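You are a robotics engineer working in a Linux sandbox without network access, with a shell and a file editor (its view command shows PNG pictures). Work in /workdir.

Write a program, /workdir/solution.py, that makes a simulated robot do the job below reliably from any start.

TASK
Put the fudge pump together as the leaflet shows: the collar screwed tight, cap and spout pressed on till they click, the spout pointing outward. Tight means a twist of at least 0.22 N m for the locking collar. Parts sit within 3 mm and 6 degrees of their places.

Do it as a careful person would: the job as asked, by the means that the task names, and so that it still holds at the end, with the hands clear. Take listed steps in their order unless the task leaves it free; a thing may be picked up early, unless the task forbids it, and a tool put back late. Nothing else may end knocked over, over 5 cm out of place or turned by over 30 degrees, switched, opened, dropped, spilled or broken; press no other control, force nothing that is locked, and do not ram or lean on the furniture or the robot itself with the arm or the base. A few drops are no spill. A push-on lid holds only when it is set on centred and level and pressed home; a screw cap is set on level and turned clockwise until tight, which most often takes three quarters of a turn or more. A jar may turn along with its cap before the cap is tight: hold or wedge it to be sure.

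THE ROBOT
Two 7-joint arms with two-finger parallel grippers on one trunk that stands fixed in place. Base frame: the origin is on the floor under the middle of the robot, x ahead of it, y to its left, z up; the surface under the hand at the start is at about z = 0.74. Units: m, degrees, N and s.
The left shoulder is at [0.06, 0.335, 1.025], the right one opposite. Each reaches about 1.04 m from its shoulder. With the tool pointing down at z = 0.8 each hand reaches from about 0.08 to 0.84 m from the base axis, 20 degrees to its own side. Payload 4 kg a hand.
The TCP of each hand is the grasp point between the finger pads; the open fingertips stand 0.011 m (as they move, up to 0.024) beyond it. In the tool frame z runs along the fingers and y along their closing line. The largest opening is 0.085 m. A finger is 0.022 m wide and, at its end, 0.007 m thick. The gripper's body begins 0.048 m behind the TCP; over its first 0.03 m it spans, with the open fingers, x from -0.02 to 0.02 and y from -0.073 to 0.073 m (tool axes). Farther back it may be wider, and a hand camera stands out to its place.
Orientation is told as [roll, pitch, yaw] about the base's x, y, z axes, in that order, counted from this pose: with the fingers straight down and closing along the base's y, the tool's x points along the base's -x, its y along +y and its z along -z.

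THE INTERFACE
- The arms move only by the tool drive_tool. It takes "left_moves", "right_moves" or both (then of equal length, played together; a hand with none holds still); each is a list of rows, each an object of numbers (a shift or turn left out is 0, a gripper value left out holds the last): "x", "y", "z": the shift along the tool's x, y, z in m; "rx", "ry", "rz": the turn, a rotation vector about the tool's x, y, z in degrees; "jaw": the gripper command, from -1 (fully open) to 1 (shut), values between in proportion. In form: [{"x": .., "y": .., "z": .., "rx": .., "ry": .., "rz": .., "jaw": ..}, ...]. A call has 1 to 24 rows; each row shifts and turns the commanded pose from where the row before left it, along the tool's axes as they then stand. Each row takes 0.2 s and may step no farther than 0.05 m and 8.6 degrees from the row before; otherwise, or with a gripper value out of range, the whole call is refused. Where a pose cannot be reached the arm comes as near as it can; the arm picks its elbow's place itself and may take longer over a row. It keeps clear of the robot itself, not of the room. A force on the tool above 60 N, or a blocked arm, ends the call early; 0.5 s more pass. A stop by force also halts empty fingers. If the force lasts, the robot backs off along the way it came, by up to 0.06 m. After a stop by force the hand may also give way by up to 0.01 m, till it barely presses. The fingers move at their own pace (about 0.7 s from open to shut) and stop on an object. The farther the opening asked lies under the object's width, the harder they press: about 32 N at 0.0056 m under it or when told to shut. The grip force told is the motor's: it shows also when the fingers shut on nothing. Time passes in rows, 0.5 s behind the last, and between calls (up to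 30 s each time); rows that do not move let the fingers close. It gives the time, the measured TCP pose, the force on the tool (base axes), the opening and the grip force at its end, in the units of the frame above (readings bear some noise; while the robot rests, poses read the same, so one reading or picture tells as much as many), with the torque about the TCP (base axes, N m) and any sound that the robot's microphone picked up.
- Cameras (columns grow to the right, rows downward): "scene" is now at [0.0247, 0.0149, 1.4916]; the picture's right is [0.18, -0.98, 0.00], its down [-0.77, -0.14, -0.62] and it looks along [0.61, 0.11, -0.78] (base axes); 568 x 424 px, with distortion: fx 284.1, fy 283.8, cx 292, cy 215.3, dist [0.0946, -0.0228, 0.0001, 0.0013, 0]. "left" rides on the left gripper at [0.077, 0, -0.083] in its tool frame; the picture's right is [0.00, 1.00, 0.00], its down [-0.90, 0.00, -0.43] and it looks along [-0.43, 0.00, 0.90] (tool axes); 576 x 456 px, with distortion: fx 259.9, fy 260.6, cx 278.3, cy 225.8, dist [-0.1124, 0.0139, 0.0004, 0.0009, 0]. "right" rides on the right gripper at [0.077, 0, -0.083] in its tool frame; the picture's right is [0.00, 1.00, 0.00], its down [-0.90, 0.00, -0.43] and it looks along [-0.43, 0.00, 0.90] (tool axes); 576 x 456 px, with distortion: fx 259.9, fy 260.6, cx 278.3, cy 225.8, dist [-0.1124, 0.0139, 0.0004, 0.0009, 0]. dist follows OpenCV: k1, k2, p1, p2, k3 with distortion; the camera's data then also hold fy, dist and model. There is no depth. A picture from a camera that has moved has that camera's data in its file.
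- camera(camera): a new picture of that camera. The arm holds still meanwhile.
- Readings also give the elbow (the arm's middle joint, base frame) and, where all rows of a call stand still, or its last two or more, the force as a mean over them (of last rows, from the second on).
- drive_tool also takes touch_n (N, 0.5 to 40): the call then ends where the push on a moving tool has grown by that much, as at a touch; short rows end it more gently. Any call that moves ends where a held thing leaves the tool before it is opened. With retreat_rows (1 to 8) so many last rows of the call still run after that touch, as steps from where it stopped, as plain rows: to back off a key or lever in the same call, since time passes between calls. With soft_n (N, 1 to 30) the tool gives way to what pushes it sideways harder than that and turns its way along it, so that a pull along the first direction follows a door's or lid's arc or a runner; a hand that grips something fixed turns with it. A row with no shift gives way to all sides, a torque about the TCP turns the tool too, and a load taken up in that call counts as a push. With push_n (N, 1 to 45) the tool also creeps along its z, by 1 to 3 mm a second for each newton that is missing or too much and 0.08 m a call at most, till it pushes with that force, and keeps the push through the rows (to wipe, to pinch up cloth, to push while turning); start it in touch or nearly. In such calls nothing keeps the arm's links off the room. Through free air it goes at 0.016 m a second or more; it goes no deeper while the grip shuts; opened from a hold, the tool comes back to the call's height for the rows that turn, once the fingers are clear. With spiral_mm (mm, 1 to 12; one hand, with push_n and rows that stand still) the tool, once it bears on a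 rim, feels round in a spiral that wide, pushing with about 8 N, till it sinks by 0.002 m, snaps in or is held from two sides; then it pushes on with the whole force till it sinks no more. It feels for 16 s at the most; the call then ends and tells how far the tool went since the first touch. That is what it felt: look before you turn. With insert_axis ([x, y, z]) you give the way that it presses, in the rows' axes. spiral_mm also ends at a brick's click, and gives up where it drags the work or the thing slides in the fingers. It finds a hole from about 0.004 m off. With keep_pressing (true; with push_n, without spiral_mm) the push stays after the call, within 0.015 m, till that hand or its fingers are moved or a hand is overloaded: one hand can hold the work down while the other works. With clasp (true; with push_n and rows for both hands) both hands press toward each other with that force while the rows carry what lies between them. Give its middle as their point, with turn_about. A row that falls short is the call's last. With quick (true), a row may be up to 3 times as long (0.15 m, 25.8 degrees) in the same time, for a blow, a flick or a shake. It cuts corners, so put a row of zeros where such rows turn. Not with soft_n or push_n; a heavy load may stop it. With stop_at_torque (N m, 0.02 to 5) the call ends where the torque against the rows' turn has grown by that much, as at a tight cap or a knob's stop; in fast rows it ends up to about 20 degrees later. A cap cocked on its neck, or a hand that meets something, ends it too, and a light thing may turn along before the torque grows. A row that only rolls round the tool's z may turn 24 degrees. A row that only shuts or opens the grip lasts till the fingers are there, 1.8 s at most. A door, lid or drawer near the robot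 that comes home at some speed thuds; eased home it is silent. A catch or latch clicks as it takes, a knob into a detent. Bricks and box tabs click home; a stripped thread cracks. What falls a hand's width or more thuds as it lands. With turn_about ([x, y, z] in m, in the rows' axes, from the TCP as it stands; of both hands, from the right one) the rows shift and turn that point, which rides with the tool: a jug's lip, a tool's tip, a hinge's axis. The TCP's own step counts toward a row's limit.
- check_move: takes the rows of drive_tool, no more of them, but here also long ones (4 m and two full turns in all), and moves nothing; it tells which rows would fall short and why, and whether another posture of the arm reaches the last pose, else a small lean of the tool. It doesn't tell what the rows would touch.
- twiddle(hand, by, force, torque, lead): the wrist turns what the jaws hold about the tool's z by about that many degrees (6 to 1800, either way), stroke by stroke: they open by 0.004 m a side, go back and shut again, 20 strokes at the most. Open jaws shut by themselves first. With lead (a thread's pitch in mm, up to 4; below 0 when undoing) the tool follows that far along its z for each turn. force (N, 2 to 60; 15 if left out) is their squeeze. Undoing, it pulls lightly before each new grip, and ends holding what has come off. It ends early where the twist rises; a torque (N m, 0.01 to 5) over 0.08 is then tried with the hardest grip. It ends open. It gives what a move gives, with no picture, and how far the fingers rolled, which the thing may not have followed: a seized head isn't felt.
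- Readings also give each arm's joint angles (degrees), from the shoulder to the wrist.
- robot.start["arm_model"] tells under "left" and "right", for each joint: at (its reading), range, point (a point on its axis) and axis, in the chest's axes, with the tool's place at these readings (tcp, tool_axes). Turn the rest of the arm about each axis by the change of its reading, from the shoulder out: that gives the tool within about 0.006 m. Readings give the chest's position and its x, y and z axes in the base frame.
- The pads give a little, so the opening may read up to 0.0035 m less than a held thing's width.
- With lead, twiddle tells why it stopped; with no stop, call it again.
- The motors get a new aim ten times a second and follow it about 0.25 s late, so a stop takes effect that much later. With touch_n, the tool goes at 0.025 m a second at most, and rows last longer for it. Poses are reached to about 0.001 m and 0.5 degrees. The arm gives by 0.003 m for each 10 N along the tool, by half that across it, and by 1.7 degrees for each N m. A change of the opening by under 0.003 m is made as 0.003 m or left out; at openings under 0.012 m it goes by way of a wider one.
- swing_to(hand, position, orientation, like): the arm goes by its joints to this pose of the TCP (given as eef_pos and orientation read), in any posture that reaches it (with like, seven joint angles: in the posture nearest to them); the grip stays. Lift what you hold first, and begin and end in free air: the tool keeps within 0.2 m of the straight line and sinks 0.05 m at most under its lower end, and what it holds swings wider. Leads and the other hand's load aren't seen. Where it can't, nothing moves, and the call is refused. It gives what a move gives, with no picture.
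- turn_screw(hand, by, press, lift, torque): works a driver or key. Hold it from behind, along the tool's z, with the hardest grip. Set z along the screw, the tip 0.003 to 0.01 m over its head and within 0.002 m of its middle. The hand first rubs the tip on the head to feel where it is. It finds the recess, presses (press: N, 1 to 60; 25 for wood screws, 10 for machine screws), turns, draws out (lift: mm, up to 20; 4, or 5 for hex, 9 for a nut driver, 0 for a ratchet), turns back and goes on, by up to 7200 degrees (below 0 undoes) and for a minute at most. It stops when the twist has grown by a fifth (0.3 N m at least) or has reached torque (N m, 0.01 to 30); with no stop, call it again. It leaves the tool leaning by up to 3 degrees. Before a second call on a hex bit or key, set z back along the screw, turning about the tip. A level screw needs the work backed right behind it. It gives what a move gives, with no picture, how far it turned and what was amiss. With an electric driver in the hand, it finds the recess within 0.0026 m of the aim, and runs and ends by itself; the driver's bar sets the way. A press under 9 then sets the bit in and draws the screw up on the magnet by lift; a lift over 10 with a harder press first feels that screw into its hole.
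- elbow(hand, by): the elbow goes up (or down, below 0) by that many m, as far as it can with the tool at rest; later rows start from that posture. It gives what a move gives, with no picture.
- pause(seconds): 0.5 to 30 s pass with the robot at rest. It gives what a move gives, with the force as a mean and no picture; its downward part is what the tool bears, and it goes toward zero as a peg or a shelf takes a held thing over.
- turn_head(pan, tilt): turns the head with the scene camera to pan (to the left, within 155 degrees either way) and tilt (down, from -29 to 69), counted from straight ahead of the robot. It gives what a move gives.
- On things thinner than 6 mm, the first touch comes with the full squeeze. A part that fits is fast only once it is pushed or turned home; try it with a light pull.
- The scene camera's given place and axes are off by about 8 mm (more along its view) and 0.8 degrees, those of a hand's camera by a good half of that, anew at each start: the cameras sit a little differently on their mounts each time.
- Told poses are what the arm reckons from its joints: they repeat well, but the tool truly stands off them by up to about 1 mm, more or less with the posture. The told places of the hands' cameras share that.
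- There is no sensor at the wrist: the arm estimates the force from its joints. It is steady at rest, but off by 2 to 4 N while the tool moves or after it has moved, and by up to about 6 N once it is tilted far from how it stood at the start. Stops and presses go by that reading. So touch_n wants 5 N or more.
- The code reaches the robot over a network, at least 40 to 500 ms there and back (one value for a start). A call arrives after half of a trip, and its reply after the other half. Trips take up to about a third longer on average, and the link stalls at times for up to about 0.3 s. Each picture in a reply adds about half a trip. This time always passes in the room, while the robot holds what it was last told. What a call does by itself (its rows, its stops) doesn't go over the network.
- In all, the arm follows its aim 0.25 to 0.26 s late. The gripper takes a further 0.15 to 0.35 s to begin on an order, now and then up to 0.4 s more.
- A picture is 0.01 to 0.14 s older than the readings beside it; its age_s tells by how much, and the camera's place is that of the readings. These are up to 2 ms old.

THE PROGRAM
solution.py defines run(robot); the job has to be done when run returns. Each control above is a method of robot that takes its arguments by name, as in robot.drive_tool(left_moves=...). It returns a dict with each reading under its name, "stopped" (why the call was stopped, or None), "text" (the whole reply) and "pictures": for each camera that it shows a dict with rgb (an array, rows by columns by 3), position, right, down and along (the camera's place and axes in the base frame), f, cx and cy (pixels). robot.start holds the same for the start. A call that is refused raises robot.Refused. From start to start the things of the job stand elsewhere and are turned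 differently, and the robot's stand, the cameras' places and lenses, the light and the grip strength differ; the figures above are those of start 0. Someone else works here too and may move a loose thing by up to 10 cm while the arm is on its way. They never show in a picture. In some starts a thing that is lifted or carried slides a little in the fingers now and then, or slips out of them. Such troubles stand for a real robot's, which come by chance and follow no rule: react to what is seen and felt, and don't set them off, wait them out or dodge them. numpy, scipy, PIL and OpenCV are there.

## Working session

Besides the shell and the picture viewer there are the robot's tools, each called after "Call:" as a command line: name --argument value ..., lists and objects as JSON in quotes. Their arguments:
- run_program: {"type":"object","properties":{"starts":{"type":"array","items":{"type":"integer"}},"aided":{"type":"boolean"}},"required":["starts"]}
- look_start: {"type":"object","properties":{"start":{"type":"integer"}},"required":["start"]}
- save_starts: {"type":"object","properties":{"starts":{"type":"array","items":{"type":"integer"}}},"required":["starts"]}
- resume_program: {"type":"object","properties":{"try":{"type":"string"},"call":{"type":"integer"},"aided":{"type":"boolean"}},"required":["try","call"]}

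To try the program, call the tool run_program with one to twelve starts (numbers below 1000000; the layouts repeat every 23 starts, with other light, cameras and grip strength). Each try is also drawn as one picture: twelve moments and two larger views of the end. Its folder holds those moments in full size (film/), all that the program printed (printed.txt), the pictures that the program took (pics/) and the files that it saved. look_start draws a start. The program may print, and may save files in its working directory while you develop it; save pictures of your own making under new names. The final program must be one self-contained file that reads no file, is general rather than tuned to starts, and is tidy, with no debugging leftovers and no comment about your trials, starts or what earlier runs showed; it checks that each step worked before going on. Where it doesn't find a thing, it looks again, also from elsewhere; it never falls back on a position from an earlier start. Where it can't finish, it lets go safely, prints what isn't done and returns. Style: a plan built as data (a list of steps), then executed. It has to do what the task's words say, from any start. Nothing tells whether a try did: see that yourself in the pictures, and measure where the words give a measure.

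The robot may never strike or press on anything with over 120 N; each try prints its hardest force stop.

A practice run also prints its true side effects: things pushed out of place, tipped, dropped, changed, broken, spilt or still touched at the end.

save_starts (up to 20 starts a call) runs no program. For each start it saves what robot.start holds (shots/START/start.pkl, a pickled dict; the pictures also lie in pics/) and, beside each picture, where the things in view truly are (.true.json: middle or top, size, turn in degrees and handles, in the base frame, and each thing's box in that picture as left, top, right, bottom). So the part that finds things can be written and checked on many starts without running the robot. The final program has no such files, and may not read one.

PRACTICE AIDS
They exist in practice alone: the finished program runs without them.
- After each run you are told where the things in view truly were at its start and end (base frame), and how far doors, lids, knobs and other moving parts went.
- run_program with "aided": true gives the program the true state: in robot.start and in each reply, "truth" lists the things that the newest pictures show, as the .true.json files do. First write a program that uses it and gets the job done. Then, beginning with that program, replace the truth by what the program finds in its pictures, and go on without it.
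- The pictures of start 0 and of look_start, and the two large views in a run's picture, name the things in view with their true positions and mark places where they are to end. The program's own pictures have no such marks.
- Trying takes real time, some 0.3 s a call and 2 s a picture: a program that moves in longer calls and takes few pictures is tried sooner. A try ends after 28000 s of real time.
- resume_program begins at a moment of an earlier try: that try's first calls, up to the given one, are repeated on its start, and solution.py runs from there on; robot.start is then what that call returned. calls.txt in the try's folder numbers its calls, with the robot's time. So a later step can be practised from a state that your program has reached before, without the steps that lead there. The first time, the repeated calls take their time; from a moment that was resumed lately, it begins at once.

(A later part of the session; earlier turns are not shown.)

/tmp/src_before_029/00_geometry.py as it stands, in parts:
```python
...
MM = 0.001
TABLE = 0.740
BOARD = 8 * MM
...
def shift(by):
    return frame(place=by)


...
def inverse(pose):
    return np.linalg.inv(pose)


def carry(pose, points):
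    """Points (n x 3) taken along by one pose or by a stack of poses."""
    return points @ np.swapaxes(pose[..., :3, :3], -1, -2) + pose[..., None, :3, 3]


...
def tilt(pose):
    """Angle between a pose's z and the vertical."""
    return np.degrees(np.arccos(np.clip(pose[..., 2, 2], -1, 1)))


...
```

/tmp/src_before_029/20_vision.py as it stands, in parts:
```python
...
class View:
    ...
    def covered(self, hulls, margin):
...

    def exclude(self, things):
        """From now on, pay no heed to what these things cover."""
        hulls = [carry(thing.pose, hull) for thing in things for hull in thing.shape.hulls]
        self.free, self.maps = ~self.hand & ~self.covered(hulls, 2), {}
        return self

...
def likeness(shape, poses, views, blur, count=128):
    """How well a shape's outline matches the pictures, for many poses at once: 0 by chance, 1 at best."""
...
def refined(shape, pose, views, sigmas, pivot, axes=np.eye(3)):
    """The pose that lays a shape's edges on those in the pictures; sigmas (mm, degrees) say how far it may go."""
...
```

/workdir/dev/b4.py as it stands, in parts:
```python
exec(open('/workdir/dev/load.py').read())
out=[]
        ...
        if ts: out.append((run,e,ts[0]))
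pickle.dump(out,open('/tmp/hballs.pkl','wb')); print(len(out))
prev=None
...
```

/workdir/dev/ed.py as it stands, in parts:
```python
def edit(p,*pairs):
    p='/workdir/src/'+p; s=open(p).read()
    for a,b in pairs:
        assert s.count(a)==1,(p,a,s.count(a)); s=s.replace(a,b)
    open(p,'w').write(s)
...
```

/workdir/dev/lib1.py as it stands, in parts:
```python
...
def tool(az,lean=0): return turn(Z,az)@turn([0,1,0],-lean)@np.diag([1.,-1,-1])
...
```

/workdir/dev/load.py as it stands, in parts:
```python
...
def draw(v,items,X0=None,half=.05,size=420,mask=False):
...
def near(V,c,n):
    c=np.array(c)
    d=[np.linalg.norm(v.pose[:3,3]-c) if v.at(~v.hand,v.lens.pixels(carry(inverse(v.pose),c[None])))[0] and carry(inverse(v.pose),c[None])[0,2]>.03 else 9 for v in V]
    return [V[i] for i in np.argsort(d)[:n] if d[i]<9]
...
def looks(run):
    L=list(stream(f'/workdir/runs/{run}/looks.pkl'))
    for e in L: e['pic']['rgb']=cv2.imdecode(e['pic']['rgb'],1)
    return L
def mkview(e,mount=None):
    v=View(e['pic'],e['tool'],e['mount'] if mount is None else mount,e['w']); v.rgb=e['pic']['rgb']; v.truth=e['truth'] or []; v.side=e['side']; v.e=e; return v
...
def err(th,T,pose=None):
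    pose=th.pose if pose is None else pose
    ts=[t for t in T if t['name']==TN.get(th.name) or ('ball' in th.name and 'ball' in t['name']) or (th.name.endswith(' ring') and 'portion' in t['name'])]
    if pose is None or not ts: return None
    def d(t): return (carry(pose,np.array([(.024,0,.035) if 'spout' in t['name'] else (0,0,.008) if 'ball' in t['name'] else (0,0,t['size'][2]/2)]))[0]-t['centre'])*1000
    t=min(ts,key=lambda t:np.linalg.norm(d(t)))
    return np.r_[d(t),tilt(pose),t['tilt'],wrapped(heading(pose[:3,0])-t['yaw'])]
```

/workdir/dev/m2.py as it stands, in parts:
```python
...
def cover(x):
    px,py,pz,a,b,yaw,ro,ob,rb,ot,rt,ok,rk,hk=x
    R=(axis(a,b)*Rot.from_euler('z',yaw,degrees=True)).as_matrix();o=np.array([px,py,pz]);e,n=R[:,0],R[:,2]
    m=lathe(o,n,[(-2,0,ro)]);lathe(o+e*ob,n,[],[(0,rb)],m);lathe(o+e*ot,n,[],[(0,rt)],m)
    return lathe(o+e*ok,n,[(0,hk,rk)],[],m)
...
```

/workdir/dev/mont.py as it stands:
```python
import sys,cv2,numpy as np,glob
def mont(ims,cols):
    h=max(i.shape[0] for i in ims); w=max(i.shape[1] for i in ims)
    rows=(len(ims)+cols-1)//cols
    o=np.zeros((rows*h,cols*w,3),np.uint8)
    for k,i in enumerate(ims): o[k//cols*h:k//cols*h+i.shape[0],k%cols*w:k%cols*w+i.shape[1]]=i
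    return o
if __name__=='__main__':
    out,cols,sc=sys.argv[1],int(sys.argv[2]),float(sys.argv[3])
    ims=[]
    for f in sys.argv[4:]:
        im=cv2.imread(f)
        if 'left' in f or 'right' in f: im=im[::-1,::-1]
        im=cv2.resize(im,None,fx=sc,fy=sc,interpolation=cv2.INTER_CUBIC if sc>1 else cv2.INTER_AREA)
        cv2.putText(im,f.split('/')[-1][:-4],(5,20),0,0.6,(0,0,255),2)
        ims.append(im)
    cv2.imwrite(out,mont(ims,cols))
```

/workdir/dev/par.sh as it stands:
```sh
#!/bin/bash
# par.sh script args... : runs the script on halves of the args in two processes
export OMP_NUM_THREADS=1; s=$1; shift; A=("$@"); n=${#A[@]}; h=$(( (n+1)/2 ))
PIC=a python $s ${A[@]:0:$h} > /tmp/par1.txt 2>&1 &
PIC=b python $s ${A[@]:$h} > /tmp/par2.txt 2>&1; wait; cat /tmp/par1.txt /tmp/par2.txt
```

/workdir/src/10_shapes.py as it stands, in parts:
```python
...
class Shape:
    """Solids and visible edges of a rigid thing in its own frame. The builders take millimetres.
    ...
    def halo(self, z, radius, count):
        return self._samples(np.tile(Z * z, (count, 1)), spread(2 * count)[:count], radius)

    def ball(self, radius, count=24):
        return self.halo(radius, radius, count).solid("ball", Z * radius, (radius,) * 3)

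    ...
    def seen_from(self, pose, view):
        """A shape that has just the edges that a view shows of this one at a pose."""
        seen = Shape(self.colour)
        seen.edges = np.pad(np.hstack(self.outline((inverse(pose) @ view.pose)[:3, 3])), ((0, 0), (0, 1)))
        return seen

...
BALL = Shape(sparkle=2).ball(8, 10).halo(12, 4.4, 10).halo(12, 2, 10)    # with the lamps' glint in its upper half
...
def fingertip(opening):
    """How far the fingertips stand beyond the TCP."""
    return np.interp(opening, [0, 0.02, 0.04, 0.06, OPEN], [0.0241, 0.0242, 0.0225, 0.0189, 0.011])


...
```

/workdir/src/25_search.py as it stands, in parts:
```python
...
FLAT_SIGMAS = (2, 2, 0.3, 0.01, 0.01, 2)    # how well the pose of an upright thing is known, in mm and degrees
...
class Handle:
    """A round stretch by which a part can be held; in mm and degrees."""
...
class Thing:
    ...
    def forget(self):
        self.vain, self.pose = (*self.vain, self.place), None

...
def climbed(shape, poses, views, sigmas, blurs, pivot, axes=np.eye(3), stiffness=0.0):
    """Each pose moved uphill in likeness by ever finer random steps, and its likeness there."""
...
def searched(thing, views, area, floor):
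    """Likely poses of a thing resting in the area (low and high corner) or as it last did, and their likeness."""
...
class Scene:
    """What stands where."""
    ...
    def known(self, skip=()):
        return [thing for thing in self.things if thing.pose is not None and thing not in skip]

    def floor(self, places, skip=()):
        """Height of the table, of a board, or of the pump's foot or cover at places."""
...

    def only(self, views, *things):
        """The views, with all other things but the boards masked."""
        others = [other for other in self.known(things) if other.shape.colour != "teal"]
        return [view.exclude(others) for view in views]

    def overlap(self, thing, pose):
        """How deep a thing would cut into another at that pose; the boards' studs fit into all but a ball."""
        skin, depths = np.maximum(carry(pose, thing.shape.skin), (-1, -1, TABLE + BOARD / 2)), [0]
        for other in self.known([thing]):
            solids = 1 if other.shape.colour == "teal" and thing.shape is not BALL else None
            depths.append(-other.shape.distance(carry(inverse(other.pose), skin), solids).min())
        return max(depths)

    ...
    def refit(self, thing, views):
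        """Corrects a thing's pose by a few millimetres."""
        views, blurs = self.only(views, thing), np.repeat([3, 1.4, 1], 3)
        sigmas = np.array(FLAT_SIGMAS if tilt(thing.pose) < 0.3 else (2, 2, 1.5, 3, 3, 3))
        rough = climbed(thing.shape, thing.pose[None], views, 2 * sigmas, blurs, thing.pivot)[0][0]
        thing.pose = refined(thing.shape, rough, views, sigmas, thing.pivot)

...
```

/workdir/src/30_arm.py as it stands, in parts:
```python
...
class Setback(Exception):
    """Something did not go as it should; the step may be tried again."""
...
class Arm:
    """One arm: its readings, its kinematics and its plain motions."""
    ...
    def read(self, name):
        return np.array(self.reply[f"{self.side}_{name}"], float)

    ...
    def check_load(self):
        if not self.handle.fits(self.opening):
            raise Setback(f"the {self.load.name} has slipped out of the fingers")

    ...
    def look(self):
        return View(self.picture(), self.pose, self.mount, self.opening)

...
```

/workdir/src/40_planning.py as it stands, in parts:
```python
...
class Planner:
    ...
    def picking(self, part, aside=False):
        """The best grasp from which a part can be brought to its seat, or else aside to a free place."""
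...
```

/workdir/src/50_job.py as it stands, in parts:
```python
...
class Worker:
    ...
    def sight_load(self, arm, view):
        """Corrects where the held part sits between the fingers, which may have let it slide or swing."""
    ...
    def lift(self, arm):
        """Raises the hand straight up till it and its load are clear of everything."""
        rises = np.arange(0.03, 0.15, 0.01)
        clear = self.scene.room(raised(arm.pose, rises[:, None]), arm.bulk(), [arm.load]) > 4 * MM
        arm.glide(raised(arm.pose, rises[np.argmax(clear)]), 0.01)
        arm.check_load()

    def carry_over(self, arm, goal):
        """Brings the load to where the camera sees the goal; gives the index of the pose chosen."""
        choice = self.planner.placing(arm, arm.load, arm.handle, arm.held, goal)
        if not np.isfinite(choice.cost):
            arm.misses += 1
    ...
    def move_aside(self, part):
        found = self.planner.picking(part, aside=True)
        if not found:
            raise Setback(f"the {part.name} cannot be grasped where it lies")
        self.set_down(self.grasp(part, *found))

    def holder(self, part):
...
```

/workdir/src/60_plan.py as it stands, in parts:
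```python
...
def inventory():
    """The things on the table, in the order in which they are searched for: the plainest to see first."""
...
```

View /workdir/pics/q.png

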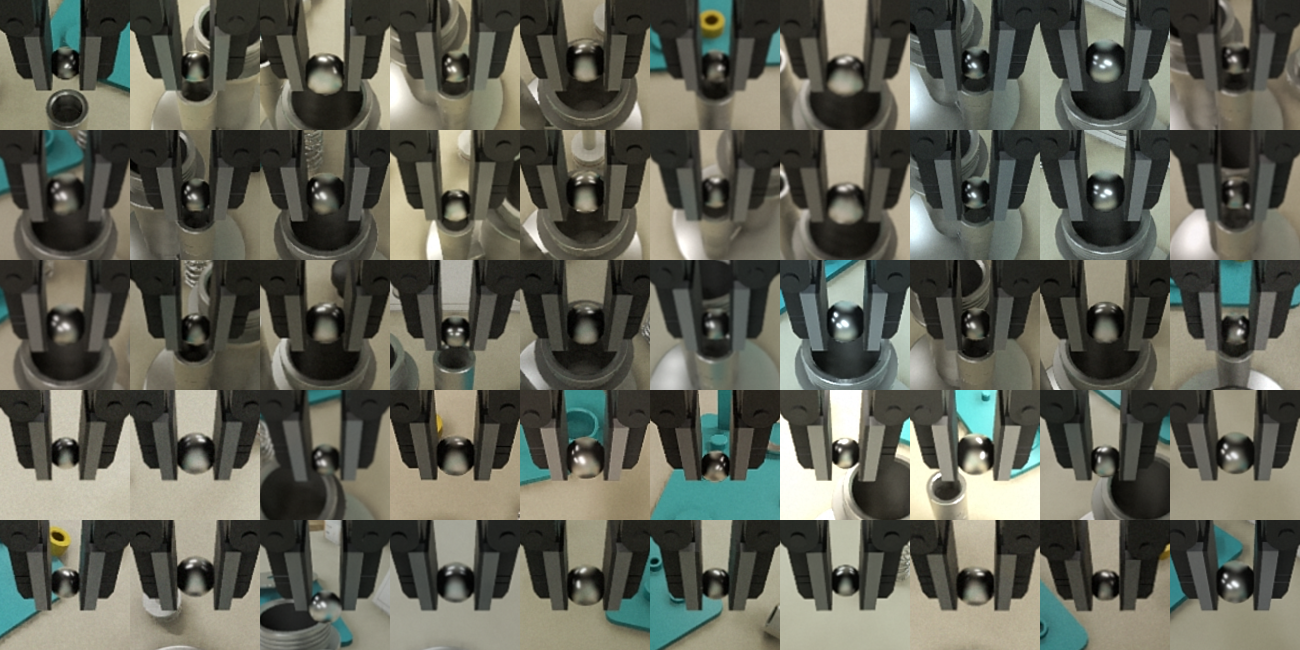

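```bash
cd /workdir && cat > dev/b5.py <<'EOF'
exec(open('/workdir/dev/load.py').read())
C=pickle.load(open('/tmp/hballs.pkl','rb'))
C=C[0::2] if sys.argv[1]=='0' else C[1::2]
H=Handle(15.8,(6,9),(1.5,),0); R={}; rng=np.random.default_rng(1)
def purchase(handle,held):
    tip=fingertip(handle.width*MM); x,_,z=np.moveaxis(carry(held,np.outer(np.linspace(*handle.span,16),Z)*MM),-1,0)
    return np.clip(np.min([11*MM-np.abs(x),tip-z,z-tip+37*MM],0),0,5*MM).mean(-1)/(5*MM)
for run,e,t in C:
    view=mkview(e).exclude([]); views=[view]; r=t['size'][0]/2; tool=e['tool']
    tr=carry(inverse(tool),np.array([t['centre']]))[0]
    for dx,dz in((0,0),(5,1),(-5,-1),(3,3),(-3,2)):
        held=e['held'].copy(); held[:3,3]+=np.array([np.clip(tr[0]+dx*MM,-.008,.008),0,tr[2]+dz*MM])-carry(held,np.array([[0,0,r]]))[0]
        pose=tool@held; pivot=H.middle; closing,along=tool[:3,1],pose[:3,2]; axes=np.c_[np.cross(closing,along),closing,along]
        sigmas=np.array([3,.3,2,.3,0,0])+.01; blurs=np.repeat([4,2.5,1.5],4)
        def rec(k,p): R.setdefault(k,[]).append(abs(carry(inverse(tool)@p,np.array([[0,0,r]]))[0][0]-tr[0])*1000)
        rec('none',pose)
        shape=Shape().ball(r/MM)
        seen=shape.seen_from(pose,view)
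        for tag,slides,bl in(('cur',[0],blurs),('slides',[0,-5,5],blurs),('slidesfine',[0,-4,4,-8,8],np.repeat([2.5,1.5],4))):
            st=shift(np.outer(slides,axes[:,0])*MM)@pose
            slid,_=climbed(seen,st,views,sigmas*(1,1,1,1,1,1),bl,pivot,axes,stiffness=.01)
            fits=np.array([refined(shape,s,views,.4*sigmas,pivot,axes) for s in(pose,*slid)])
            sc=np.array([likeness(shape.seen_from(f,view),f[None],views,1.)[0] for f in fits]); sc[0]=max(1.15*sc[0],sc[0]+.04)
            rec(tag,fits[sc.argmax()]); pu=purchase(H,inverse(tool)@fits)
            rec(tag+' pad',fits[np.argmax(sc+.5*pu)])
        # plain scan
        xs=np.arange(-10,10.1,.5)*MM; G=tool@shift(np.outer(xs-carry(held,np.array([[0,0,r]]))[0][0],X))@held
        ed=likeness(seen,G,views,1.2); gl=Shape(sparkle=1).halo(r/MM,2,10); sp=likeness(gl,G,views,1.5,20)-likeness(Shape().halo(r/MM,2,10),G,views,1.5,20)
        for w in(0,.5,1): rec(f'scan {w}',G[np.argmax(ed+w*sp-.1*(xs/.008)**2)])
pickle.dump(R,open(f'/tmp/b5_{sys.argv[1]}.pkl','wb'))
EOF
time dev/par.sh dev/b5.py 0 1; python - <<'EOF'
import pickle,numpy as np
A,B=[pickle.load(open(f'/tmp/b5_{i}.pkl','rb')) for i in(0,1)]
for k in A: v=np.sort(A[k]+B[k]); print(f'{k:16s} med {np.median(v):.1f} p90 {v[int(.9*len(v))]:.1f} >5.5: {(v>5.5).sum()}/{len(v)} top',v[-4:].round(1))
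EOF
```

```text
none             med 3.0 p90 5.0 >5.5: 0/635 top [5. 5. 5. 5.]
cur              med 1.1 p90 5.4 >5.5: 60/635 top [10.1 10.7 11.  11.5]
cur pad          med 1.0 p90 4.1 >5.5: 44/635 top [ 9.2  9.4  9.9 11. ]
slides           med 1.1 p90 5.5 >5.5: 64/635 top [15.6 17.4 18.1 19.7]
slides pad       med 0.7 p90 2.4 >5.5: 23/635 top [ 9.9  9.9 10.  11.3]
slidesfine       med 1.3 p90 6.2 >5.5: 74/635 top [19.  19.9 20.4 20.7]
slidesfine pad   med 0.6 p90 2.1 >5.5: 18/635 top [ 9.1  9.8  9.8 10.3]
scan 0           med 1.2 p90 3.2 >5.5: 32/635 top [ 8.2  8.2  8.7 14.9]
scan 0.5         med 1.2 p90 3.0 >5.5: 20/635 top [7.7 8.2 9.2 9.7]
scan 1           med 1.2 p90 3.1 >5.5: 17/635 top [7.2 8.2 8.7 9.2]
real	0m42.961s
user	1m23.930s
sys	0m0.195s
```

```bash
cd /workdir && python - <<'EOF'
import pickle,numpy as np
C=pickle.load(open('/tmp/hballs.pkl','rb'))
A,B=[pickle.load(open(f'/tmp/b5_{i}.pkl','rb')) for i in(0,1)]
keys=[(r,e['load']) for r,e,t in C]; first=np.array([i==0 or keys[i-1]!=keys[i] for i in range(len(C))])
small=np.array(['small' in t['name'] for r,e,t in C])
for k in A:
    v=np.zeros((len(C),5)); v[0::2]=np.reshape(A[k],(-1,5)); v[1::2]=np.reshape(B[k],(-1,5))
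    print(f'{k:16s}',[((v[m]>4.5).sum(),v[m].size) for m in(first&small,~first&small,first&~small,~first&~small)],[(C[i][0][2:],int(first[i]),int(small[i]),int((v[i]>4.5).sum())) for i in np.flatnonzero((v>4.5).any(1))] if k in('slidesfine pad','scan 1') else '')
EOF
```

```text
none             [(np.int64(60), 160), (np.int64(60), 165), (np.int64(56), 155), (np.int64(56), 155)] 
cur              [(np.int64(6), 160), (np.int64(60), 165), (np.int64(1), 155), (np.int64(3), 155)] 
cur pad          [(np.int64(5), 160), (np.int64(48), 165), (np.int64(1), 155), (np.int64(3), 155)] 
slides           [(np.int64(5), 160), (np.int64(73), 165), (np.int64(0), 155), (np.int64(2), 155)] 
slides pad       [(np.int64(5), 160), (np.int64(28), 165), (np.int64(0), 155), (np.int64(0), 155)] 
slidesfine       [(np.int64(6), 160), (np.int64(86), 165), (np.int64(0), 155), (np.int64(3), 155)] 
slidesfine pad   [(np.int64(5), 160), (np.int64(22), 165), (np.int64(0), 155), (np.int64(1), 155)] [('1_start23', 0, 1, 2), ('1_start30', 1, 1, 4), ('1_start30', 0, 1, 1), ('1_start39', 0, 1, 2), ('1_start44', 0, 1, 2), ('4_start51', 1, 1, 1), ('4_start51', 0, 1, 1), ('4_start55', 0, 1, 2), ('4_start57', 0, 1, 3), ('4_start59', 0, 1, 1), ('8_start1030', 0, 1, 1), ('8_start1052', 0, 1, 1), ('9_start1031', 0, 1, 2), ('9_start1049', 0, 0, 1), ('9_start1049', 0, 1, 1), ('9_start1052', 0, 1, 3)]
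scan 0           [(np.int64(4), 160), (np.int64(37), 165), (np.int64(0), 155), (np.int64(1), 155)] 
scan 0.5         [(np.int64(5), 160), (np.int64(23), 165), (np.int64(0), 155), (np.int64(1), 155)] 
scan 1           [(np.int64(5), 160), (np.int64(16), 165), (np.int64(0), 155), (np.int64(1), 155)] [('1_start23', 0, 1, 4), ('1_start39', 0, 1, 4), ('4_start48', 0, 0, 1), ('4_start51', 1, 1, 5), ('4_start55', 0, 1, 1), ('8_start1051', 0, 1, 2), ('9_start1049', 0, 1, 2), ('9_start1052', 0, 1, 3)]
```

```bash
cd /workdir && cat > /tmp/e5.py <<'EOF'
exec(open('/workdir/dev/ed.py').read())
edit('25_search.py',
('''        sigmas = np.array(FLAT_SIGMAS if tilt(thing.pose) < 0.3 else (2, 2, 1.5, 3, 3, 3))
        rough = climbed(thing.shape, thing.pose[None], views, 2 * sigmas, blurs, thing.pivot)[0][0]
''','''        sigmas = np.array(FLAT_SIGMAS if tilt(thing.pose) < 0.3 else (2, 2, 1.5, 3, 3, 3))
        rough = climbed(thing.shape, thing.pose[None], views, 2 * sigmas.round(), blurs, thing.pivot)[0][0]
'''))
edit('50_job.py',
('''            arm.check_load()
            view = arm.look()
            self.sight_load(arm, view)
            if mouth != seat.mouths[0]:
''','''            arm.check_load()
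            if not seat.drops:
                view = arm.look()
                self.sight_load(arm, view)
            if mouth != seat.mouths[0]:
'''))
EOF
python /tmp/e5.py; cat > /tmp/t6.py <<'EOF'
exec(open('/workdir/dev/load.py').read())
L={e['n']:e for e in looks('029_start4')}
S=Scene(inventory())
for t in S.things: t.pose=L[137]['poses'].get(t.name)
b=S.named['first ball']; T=L[137]['truth']
def hull(views,skipfoot):
    for v in views:
        hs=[carry(t.pose,h) for t in S.known([b]) if t.shape.colour!='teal' for k,h in enumerate(t.shape.hulls) if not(skipfoot and t is S.pump and k==0)]
        v.free,v.maps=~v.hand&~v.covered(hs,2),{}
    return views
ims=[]
for ns in((127,133,137),(145,149,153,157,161,165,172,176,180,184,188,192)):
    V=hull([mkview(L[n]) for n in ns],True)
    c=np.array([.657,-.014]); P,sc=searched(b,V,c+np.outer((-1,1),(.14,.14)),lambda p:S.floor(p,[b]))
    sc=sc-[60*max(S.overlap(b,p)-1.5*MM,0) for p in P]
    for k in np.argsort(-sc)[:5]: print(len(V),round(sc[k],2),err(b,T,P[k])[:3])
    print('true',likeness(BALL,shift((.657,-.014,.749))[None],V,1.))
    ims+=[draw(v,[],np.array([.657,-.014,.757]),.06,250,True) for v in near(V,(.657,-.014,.757),4)]
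b.pose=shift((.657,-.014,.750))
import pickle
st=pickle.load(open('/workdir/shots/4/start.pkl','rb'))
class R: start=st
pl=Planner(S,[Arm(R,'left'),Arm(R,'right')]); f=pl.picking(b); print(f and f[0].cost)
ims+=[ims[0]*0]*(-len(ims)%4)
cv2.imwrite('/workdir/pics/q.png',np.vstack([np.hstack(ims[i:i+4]) for i in range(0,len(ims),4)]))
EOF
python /tmp/t6.py
```

```text
3 1.32 [-2.09 -0.87 -1.2 ]
3 1.32 [-2.1  -0.83 -1.2 ]
3 1.32 [-2.13 -0.83 -1.2 ]
3 1.32 [-2.14 -0.84 -1.2 ]
3 1.31 [-2.29 -0.73 -1.2 ]
true [1.14]
12 1.19 [-1.59 -0.68 -1.2 ]
12 1.19 [-1.53 -0.55 -1.2 ]
12 1.19 [-1.42 -0.55 -1.2 ]
12 1.19 [-0.77  0.2  -1.2 ]
12 1.19 [-1.72 -0.83 -1.2 ]
true [1.06]
2.834587627691648
```

```bash
cd /workdir && cat > /tmp/e6.py <<'EOF'
exec(open('/workdir/dev/ed.py').read())
edit('20_vision.py',
('''    def exclude(self, things):
        """From now on, pay no heed to what these things cover."""
        hulls = [carry(thing.pose, hull) for thing in things for hull in thing.shape.hulls]
''','''    def exclude(self, things, level=TABLE):
        """From now on, pay no heed to what is covered by the pieces of these things that stand over a level."""
        hulls = [carry(thing.pose, hull) for thing in things for hull in thing.shape.hulls]
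        hulls = [hull for hull in hulls if hull[:, 2].max() > level]
'''))
edit('25_search.py',
('''    def only(self, views, *things):
        """The views, with all other things but the boards masked."""
        others = [other for other in self.known(things) if other.shape.colour != "teal"]
        return [view.exclude(others) for view in views]
''','''    def only(self, views, thing, *more):
        """The views, with all other things masked but the boards; for a lost thing, nothing as low as those."""
        others = [other for other in self.known([thing, *more]) if other.shape.colour != "teal"]
        return [view.exclude(others, TABLE + 1.5 * BOARD * bool(thing.vain)) for view in views]
'''))
edit('50_job.py',
('''        if not found:
            raise Setback(f"the {part.name} cannot be grasped where it lies")
''','''        if not found:
            part.forget()
            raise Setback(f"the {part.name} cannot be grasped where it seems to lie")
'''))
EOF
python /tmp/e6.py && python dev/build.py final && python dev/lint.py && python dev/build.py TRIES=10; python -c "
print([(s,s%23) for s in range(2990,3014)])"
```

```text
1797 lines
unused def run
undefined set()
long []
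1892 lines
[(2990, 0), (2991, 1), (2992, 2), (2993, 3), (2994, 4), (2995, 5), (2996, 6), (2997, 7), (2998, 8), (2999, 9), (3000, 10), (3001, 11), (3002, 12), (3003, 13), (3004, 14), (3005, 15), (3006, 16), (3007, 17), (3008, 18), (3009, 19), (3010, 20), (3011, 21), (3012, 22), (3013, 0)]
```

Call:
run_program --starts '[4,2990,2991,2992,2993,2995,2996,2997,2998,2999,3000,3001]' --aided true

```text
start 4: the program ran to its end; ended at 2201 s after 1346 calls; force stops 0; side effects: none; picture: runs/030_start4/film.png
truly, at the start (base frame, m): large valve ball middle [0.476, -0.07, 0.749], turned -161.0 degrees; pump spring middle [0.537, 0.135, 0.756], turned 164.0 degrees; pump plunger middle [0.47, 0.259, 0.807], turned -121.0 degrees; pump cover middle [0.572, 0.446, 0.758], turned 115.0 degrees; portion ring middle [0.519, 0.046, 0.747], turned 64.0 degrees; portion ring middle [0.447, 0.018, 0.747], turned 86.0 degrees; small valve ball middle [0.709, -0.239, 0.755], turned 106.0 degrees; locking collar middle [0.797, -0.181, 0.757], turned 16.0 degrees; plunger cap middle [0.754, -0.033, 0.757], turned 30.0 degrees; pump spout middle [0.755, -0.31, 0.756], turned -160.0 degrees; small drying board middle [0.65, -0.195, 0.772], turned -90.0 degrees; large drying board middle [0.565, 0.303, 0.751], turned -105.0 degrees; pump body middle [0.65, 0.038, 0.798], turned -90.0 degrees
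truly, at the end (base frame, m): pump cover middle [0.652, 0.047, 0.849], turned -92.0 degrees; portion ring middle [0.652, 0.053, 0.885], turned -13.0 degrees; portion ring middle [0.652, 0.052, 0.899], turned -41.0 degrees; locking collar middle [0.652, 0.052, 0.861], turned 94.0 degrees; plunger cap middle [0.652, 0.052, 0.932], turned -6.0 degrees; pump spout middle [0.65, -0.018, 0.879], turned -92.0 degrees; large drying board middle [0.565, 0.303, 0.751], turned -105.0 degrees
put the plunger in: the plunger is not seen in its place
put the first ring on: the first ring has slipped out of the fingers
put the second ring on: the fingers did not shut on the second ring as they should
The pump is put together.

start 2990: the program ran to its end; ended at 1641 s after 1070 calls; force stops 0; side effects: none; picture: runs/030_start2990/film.png
truly, at the start (base frame, m): large valve ball middle [0.769, -0.34, 0.749], turned -157.0 degrees; pump spring middle [0.778, 0.07, 0.765], turned -88.0 degrees; pump plunger middle [0.555, 0.042, 0.799], turned 102.0 degrees; pump cover middle [0.551, 0.448, 0.76], turned 18.0 degrees; portion ring middle [0.509, -0.173, 0.747], turned 51.0 degrees; portion ring middle [0.579, -0.16, 0.755], turned 176.0 degrees; small valve ball middle [0.756, -0.17, 0.747], turned -149.0 degrees; locking collar middle [0.771, -0.016, 0.757], turned -35.0 degrees; plunger cap middle [0.63, -0.081, 0.764], turned -57.0 degrees; pump spout middle [0.761, -0.219, 0.751], turned 149.0 degrees; pump body middle [0.65, 0.088, 0.798], turned -90.0 degrees; small drying board middle [0.65, -0.145, 0.772], turned -90.0 degrees; large drying board middle [0.599, 0.349, 0.751], turned -107.0 degrees
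truly, at the end (base frame, m): pump cover middle [0.655, 0.101, 0.849], turned -87.0 degrees; locking collar middle [0.655, 0.107, 0.861], turned -54.0 degrees; plunger cap middle [0.655, 0.107, 0.932], turned -79.0 degrees; pump spout middle [0.659, 0.037, 0.879], turned -87.0 degrees; large drying board middle [0.599, 0.349, 0.751], turned -107.0 degrees
The pump is put together.

start 2991: the program ran to its end; ended at 1905 s after 1022 calls; force stops 0; side effects: none; picture: runs/030_start2991/film.png
truly, at the start (base frame, m): large valve ball middle [0.599, -0.003, 0.749], turned -172.0 degrees; pump spring middle [0.779, -0.032, 0.765], turned -163.0 degrees; pump plunger middle [0.535, 0.26, 0.799], turned 71.0 degrees; pump cover middle [0.651, 0.436, 0.765], turned 161.0 degrees; portion ring middle [0.79, 0.049, 0.747], turned 40.0 degrees; portion ring middle [0.532, 0.154, 0.747], turned -98.0 degrees; small valve ball middle [0.503, -0.018, 0.747], turned -33.0 degrees; locking collar middle [0.781, -0.237, 0.757], turned -122.0 degrees; plunger cap middle [0.626, -0.175, 0.764], turned 12.0 degrees; pump spout middle [0.52, -0.084, 0.751], turned -13.0 degrees; pump body middle [0.65, 0.088, 0.798], turned -90.0 degrees; small drying board middle [0.65, -0.145, 0.772], turned -90.0 degrees
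truly, at the end (base frame, m): pump cover middle [0.654, 0.095, 0.849], turned -93.0 degrees; portion ring middle [0.655, 0.101, 0.899], turned 43.0 degrees; portion ring middle [0.655, 0.101, 0.885], turned -116.0 degrees; locking collar middle [0.655, 0.101, 0.861], turned -48.0 degrees; plunger cap middle [0.655, 0.101, 0.932], turned -7.0 degrees; pump spout middle [0.652, 0.032, 0.879], turned -92.0 degrees; large drying board middle [0.674, 0.365, 0.751], turned -87.0 degrees
The pump is put together.

start 2992: the program ran to its end; ended at 1736 s after 1035 calls; force stops 0; side effects: none; picture: runs/030_start2992/film.png
truly, at the start (base frame, m): large valve ball middle [0.704, -0.198, 0.757], turned 36.0 degrees; pump spring middle [0.485, 0.072, 0.765], turned -61.0 degrees; pump plunger middle [0.758, 0.138, 0.799], turned 176.0 degrees; pump cover middle [0.626, 0.395, 0.764], turned -116.0 degrees; portion ring middle [0.788, 0.01, 0.747], turned 33.0 degrees; portion ring middle [0.706, -0.249, 0.755], turned 35.0 degrees; small valve ball middle [0.659, 0.124, 0.747], turned -76.0 degrees; locking collar middle [0.525, -0.113, 0.757], turned 176.0 degrees; plunger cap middle [0.488, -0.185, 0.757], turned -177.0 degrees; pump spout middle [0.664, -0.115, 0.761], turned 106.0 degrees; pump body middle [0.65, 0.038, 0.798], turned -90.0 degrees; small drying board middle [0.678, -0.187, 0.772], turned -81.0 degrees
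truly, at the end (base frame, m): pump cover middle [0.652, 0.046, 0.849], turned -91.0 degrees; portion ring middle [0.652, 0.051, 0.899], turned 24.0 degrees; portion ring middle [0.652, 0.051, 0.885], turned 94.0 degrees; locking collar middle [0.652, 0.051, 0.861], turned 82.0 degrees; plunger cap middle [0.651, 0.051, 0.932], turned -92.0 degrees; pump spout middle [0.65, -0.019, 0.879], turned -91.0 degrees; large drying board middle [0.681, 0.331, 0.751], turned -74.0 degrees
The pump is put together.

start 2993: the program ran to its end; ended at 1750 s after 1104 calls; force stops 0; side effects: none; picture: runs/030_start2993/film.png
truly, at the start (base frame, m): large valve ball middle [0.645, -0.209, 0.757], turned -80.0 degrees; pump spring middle [0.444, 0.216, 0.765], turned 106.0 degrees; pump plunger middle [0.485, 0.069, 0.799], turned 144.0 degrees; pump cover middle [0.764, 0.302, 0.761], turned 94.0 degrees; portion ring middle [0.614, -0.387, 0.747], turned 85.0 degrees; portion ring middle [0.499, -0.289, 0.747], turned 75.0 degrees; small valve ball middle [0.763, -0.151, 0.747], turned 2.0 degrees; locking collar middle [0.402, -0.076, 0.757], turned -73.0 degrees; plunger cap middle [0.749, 0.048, 0.757], turned 23.0 degrees; pump spout middle [0.51, -0.082, 0.751], turned -150.0 degrees; pump body middle [0.65, -0.012, 0.798], turned -90.0 degrees; large drying board middle [0.701, 0.233, 0.751], turned -83.0 degrees; small drying board middle [0.65, -0.245, 0.772], turned -90.0 degrees; fudge pump leaflet middle [0.924, -0.059, 0.873], turned -87.0 degrees
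truly, at the end (base frame, m): pump cover middle [0.655, 0.001, 0.849], turned -98.0 degrees; portion ring middle [0.656, 0.007, 0.885], turned 100.0 degrees; portion ring middle [0.656, 0.008, 0.899], turned 89.0 degrees; locking collar middle [0.655, 0.008, 0.861], turned -115.0 degrees; plunger cap middle [0.656, 0.007, 0.932], turned 16.0 degrees; pump spout middle [0.645, -0.062, 0.879], turned -99.0 degrees
The pump is put together.

start 2995: the program ran to its end; ended at 1607 s after 1086 calls; force stops 0; side effects: none; picture: runs/030_start2995/film.png
truly, at the start (base frame, m): large valve ball middle [0.713, -0.293, 0.749], turned 3.0 degrees; pump spring middle [0.55, 0.364, 0.765], turned -72.0 degrees; pump plunger middle [0.61, 0.309, 0.807], turned -160.0 degrees; pump cover middle [0.727, 0.422, 0.763], turned 167.0 degrees; portion ring middle [0.865, -0.189, 0.747], turned 141.0 degrees; small valve ball middle [0.678, -0.269, 0.747], turned -32.0 degrees; locking collar middle [0.783, 0.021, 0.757], turned -10.0 degrees; plunger cap middle [0.559, -0.301, 0.757], turned 58.0 degrees; pump spout middle [0.506, -0.214, 0.751], turned -175.0 degrees; pump body middle [0.65, 0.088, 0.798], turned -90.0 degrees; small drying board middle [0.65, -0.145, 0.772], turned -90.0 degrees
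truly, at the end (base frame, m): pump cover middle [0.653, 0.094, 0.849], turned -90.0 degrees; locking collar middle [0.653, 0.1, 0.861], turned -35.0 degrees; plunger cap middle [0.652, 0.1, 0.932], turned 153.0 degrees; pump spout middle [0.654, 0.03, 0.879], turned -89.0 degrees
The pump is put together.

start 2996: the program ran to its end; ended at 2344 s after 1478 calls; force stops 0; side effects: none; picture: runs/030_start2996/film.png
truly, at the start (base frame, m): large valve ball middle [0.652, -0.291, 0.757], turned 115.0 degrees; pump spring middle [0.828, 0.132, 0.765], turned 79.0 degrees; pump plunger middle [0.604, 0.014, 0.799], turned 25.0 degrees; pump cover middle [0.607, 0.347, 0.758], turned 104.0 degrees; portion ring middle [0.612, -0.132, 0.752], turned -112.0 degrees; portion ring middle [0.559, -0.105, 0.747], turned -167.0 degrees; small valve ball middle [0.657, -0.244, 0.755], turned 23.0 degrees; locking collar middle [0.85, -0.195, 0.757], turned 5.0 degrees; plunger cap middle [0.608, -0.343, 0.757], turned -88.0 degrees; pump spout middle [0.705, -0.262, 0.759], turned -55.0 degrees; small drying board middle [0.7, -0.195, 0.772], turned -90.0 degrees; pump body middle [0.7, 0.038, 0.798], turned -90.0 degrees
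truly, at the end (base frame, m): pump cover middle [0.703, 0.043, 0.849], turned -91.0 degrees; portion ring middle [0.703, 0.05, 0.899], turned 146.0 degrees; portion ring middle [0.703, 0.05, 0.885], turned 180.0 degrees; locking collar middle [0.703, 0.05, 0.861], turned 5.0 degrees; plunger cap middle [0.704, 0.05, 0.932], turned -157.0 degrees; pump spout middle [0.701, -0.02, 0.879], turned -92.0 degrees
put the second ring on: the arm was stopped on its way: stopped (left): the held thing left the tool
put the second ring on: the second ring stopped 24.5 mm short of its seat
put the second ring on: the second ring stopped 23.7 mm short of its seat
press the spout on, pointing outward: the spout has slipped out of the fingers
press the spout on, pointing outward: the spout stopped 8.8 mm short of its seat
press the spout on, pointing outward: the spout stopped 10.1 mm short of its seat
press the spout on, pointing outward: the arm was stopped on its way: stopped (right): the held thing left the tool
The pump is put together.

start 2997: the program ran to its end; ended at 1754 s after 1125 calls; force stops 0; side effects: none; picture: runs/030_start2997/film.png
truly, at the start (base frame, m): large valve ball middle [0.577, 0.116, 0.749], turned -134.0 degrees; pump spring middle [0.595, 0.05, 0.765], turned -42.0 degrees; pump plunger middle [0.569, 0.29, 0.799], turned -130.0 degrees; pump cover middle [0.784, 0.396, 0.762], turned -89.0 degrees; portion ring middle [0.548, -0.111, 0.747], turned -110.0 degrees; portion ring middle [0.572, -0.062, 0.747], turned -19.0 degrees; small valve ball middle [0.742, -0.167, 0.755], turned -116.0 degrees; locking collar middle [0.802, -0.028, 0.761], turned -150.0 degrees; plunger cap middle [0.586, -0.244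, 0.757], turned -52.0 degrees; pump spout middle [0.783, -0.28, 0.755], turned -83.0 degrees; pump body middle [0.7, 0.088, 0.798], turned -90.0 degrees; large drying board middle [0.733, 0.32, 0.751], turned -84.0 degrees; small drying board middle [0.722, -0.153, 0.772], turned -92.0 degrees
truly, at the end (base frame, m): pump cover middle [0.702, 0.099, 0.849], turned -94.0 degrees; portion ring middle [0.701, 0.105, 0.899], turned -66.0 degrees; locking collar middle [0.701, 0.104, 0.861], turned 134.0 degrees; plunger cap middle [0.701, 0.104, 0.932], turned -85.0 degrees; pump spout middle [0.698, 0.034, 0.879], turned -93.0 degrees
put the spring in: something has been moved
The pump is put together.

start 2998: the program ran to its end; ended at 1660 s after 1037 calls; force stops 0; side effects: none; picture: runs/030_start2998/film.png
truly, at the start (base frame, m): large valve ball middle [0.555, 0.078, 0.749], turned -144.0 degrees; pump spring middle [0.501, 0.028, 0.765], turned -72.0 degrees; pump plunger middle [0.415, 0.228, 0.752], turned -105.0 degrees; pump cover middle [0.614, 0.289, 0.765], turned 72.0 degrees; portion ring middle [0.497, -0.06, 0.747], turned 144.0 degrees; portion ring middle [0.549, -0.041, 0.747], turned 162.0 degrees; small valve ball middle [0.598, 0.077, 0.747], turned 149.0 degrees; locking collar middle [0.767, -0.065, 0.757], turned 121.0 degrees; plunger cap middle [0.539, -0.429, 0.757], turned 178.0 degrees; pump spout middle [0.75, -0.332, 0.754], turned -75.0 degrees; small drying board middle [0.65, -0.245, 0.772], turned -90.0 degrees; pump body middle [0.65, -0.012, 0.798], turned -90.0 degrees; large drying board middle [0.602, 0.26, 0.751], turned -111.0 degrees
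truly, at the end (base frame, m): pump plunger middle [0.653, 0.002, 0.871], turned 105.0 degrees; pump cover middle [0.654, -0.005, 0.849], turned -92.0 degrees; portion ring middle [0.654, 0.002, 0.899], turned 50.0 degrees; portion ring middle [0.654, 0.002, 0.885], turned 141.0 degrees; small valve ball middle [0.652, -0.044, 0.841], turned 85.0 degrees; locking collar middle [0.654, 0.002, 0.861], turned 87.0 degrees; plunger cap middle [0.653, 0.002, 0.932], turned -99.0 degrees; pump spout middle [0.651, -0.068, 0.879], turned -93.0 degrees; large drying board middle [0.602, 0.26, 0.751], turned -111.0 degrees
The pump is put together.

start 2999: the program ran to its end; ended at 1912 s after 1050 calls; force stops 0; side effects: none; picture: runs/030_start2999/film.png
truly, at the start (base frame, m): large valve ball middle [0.721, 0.034, 0.749], turned -164.0 degrees; pump spring middle [0.527, 0.268, 0.765], turned -34.0 degrees; pump plunger middle [0.719, 0.289, 0.807], turned 39.0 degrees; pump cover middle [0.694, 0.47, 0.765], turned -1.0 degrees; portion ring middle [0.508, -0.092, 0.755], turned 21.0 degrees; portion ring middle [0.51, 0.119, 0.747], turned 153.0 degrees; small valve ball middle [0.546, 0.172, 0.747], turned -151.0 degrees; locking collar middle [0.581, -0.3, 0.757], turned 64.0 degrees; plunger cap middle [0.513, 0.001, 0.764], turned -82.0 degrees; pump spout middle [0.62, -0.156, 0.754], turned 120.0 degrees; small drying board middle [0.526, -0.07, 0.772], turned -80.0 degrees; pump body middle [0.65, 0.138, 0.798], turned -90.0 degrees; large drying board middle [0.692, 0.395, 0.751], turned -86.0 degrees
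truly, at the end (base frame, m): pump plunger middle [0.652, 0.15, 0.871], turned -51.0 degrees; pump cover middle [0.652, 0.143, 0.849], turned -90.0 degrees; portion ring middle [0.652, 0.15, 0.899], turned 69.0 degrees; portion ring middle [0.652, 0.15, 0.885], turned 75.0 degrees; locking collar middle [0.652, 0.15, 0.861], turned 50.0 degrees; plunger cap middle [0.652, 0.15, 0.932], turned -168.0 degrees; pump spout middle [0.653, 0.08, 0.879], turned -89.0 degrees; large drying board middle [0.692, 0.395, 0.751], turned -86.0 degrees
The pump is put together.

start 3000: the program ran to its end; ended at 1561 s after 1063 calls; force stops 0; side effects: none; picture: runs/030_start3000/film.png
truly, at the start (base frame, m): large valve ball middle [0.776, -0.057, 0.749], turned 104.0 degrees; pump spring middle [0.753, 0.192, 0.765], turned 167.0 degrees; pump plunger middle [0.571, 0.101, 0.752], turned 180.0 degrees; pump cover middle [0.508, 0.358, 0.758], turned -46.0 degrees; portion ring middle [0.462, -0.292, 0.747], turned 159.0 degrees; portion ring middle [0.486, -0.009, 0.747], turned -165.0 degrees; small valve ball middle [0.545, -0.017, 0.747], turned 81.0 degrees; locking collar middle [0.831, -0.094, 0.757], turned -2.0 degrees; plunger cap middle [0.466, -0.213, 0.757], turned -44.0 degrees; pump spout middle [0.75, -0.248, 0.756], turned 12.0 degrees; pump body middle [0.65, 0.088, 0.798], turned -90.0 degrees; large drying board middle [0.612, 0.312, 0.751], turned -89.0 degrees; small drying board middle [0.65, -0.145, 0.772], turned -90.0 degrees
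truly, at the end (base frame, m): pump cover middle [0.652, 0.096, 0.849], turned -92.0 degrees; portion ring middle [0.652, 0.101, 0.885], turned -179.0 degrees; portion ring middle [0.652, 0.102, 0.899], turned -150.0 degrees; locking collar middle [0.652, 0.101, 0.861], turned -17.0 degrees; plunger cap middle [0.652, 0.101, 0.932], turned 4.0 degrees; pump spout middle [0.649, 0.031, 0.879], turned -93.0 degrees; large drying board middle [0.612, 0.312, 0.751], turned -89.0 degrees
The pump is put together.

start 3001: the program ran to its end; ended at 1061 s after 630 calls; force stops 0; side effects: none; picture: runs/030_start3001/film.png
truly, at the start (base frame, m): large valve ball middle [0.429, -0.433, 0.749], turned -11.0 degrees; pump spring middle [0.451, 0.124, 0.765], turned -126.0 degrees; pump plunger middle [0.76, 0.167, 0.799], turned -172.0 degrees; pump cover middle [0.731, 0.277, 0.759], turned 0.0 degrees; portion ring middle [0.816, -0.366, 0.747], turned 15.0 degrees; portion ring middle [0.526, -0.423, 0.747], turned -80.0 degrees; small valve ball middle [0.755, -0.294, 0.747], turned 165.0 degrees; locking collar middle [0.453, -0.179, 0.757], turned 103.0 degrees; plunger cap middle [0.429, -0.257, 0.757], turned -80.0 degrees; pump spout middle [0.647, -0.337, 0.759], turned 149.0 degrees; pump body middle [0.65, -0.062, 0.798], turned -90.0 degrees; large drying board middle [0.645, 0.184, 0.751], turned -91.0 degrees; small drying board middle [0.662, -0.257, 0.772], turned -87.0 degrees
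truly, at the end (base frame, m): pump plunger middle [0.76, 0.167, 0.799], turned -172.0 degrees; pump cover middle [0.731, 0.277, 0.759], turned 0.0 degrees; portion ring middle [0.816, -0.366, 0.747], turned 15.0 degrees; portion ring middle [0.526, -0.423, 0.747], turned -80.0 degrees; locking collar middle [0.453, -0.179, 0.757], turned 103.0 degrees; plunger cap middle [0.429, -0.257, 0.757], turned -80.0 degrees; pump spout middle [0.647, -0.337, 0.759], turned 149.0 degrees
put the spring in: something has been moved
put the spring in: the hand was stopped on its way
put the spring in: the arm was stopped on its way: stopped (right): the held thing left the tool
put the spring in: the fingers did not shut on the spring as they should
put the spring in: the arm was stopped on its way: stopped (right): the held thing left the tool
put the spring in: the spring is not to be seen
Not done: put the spring in; put the plunger in; make room round the pump; put the cover on; screw the collar on tight; put the first ring on; put the second ring on; press the cap on; press the spout on, pointing outward
```

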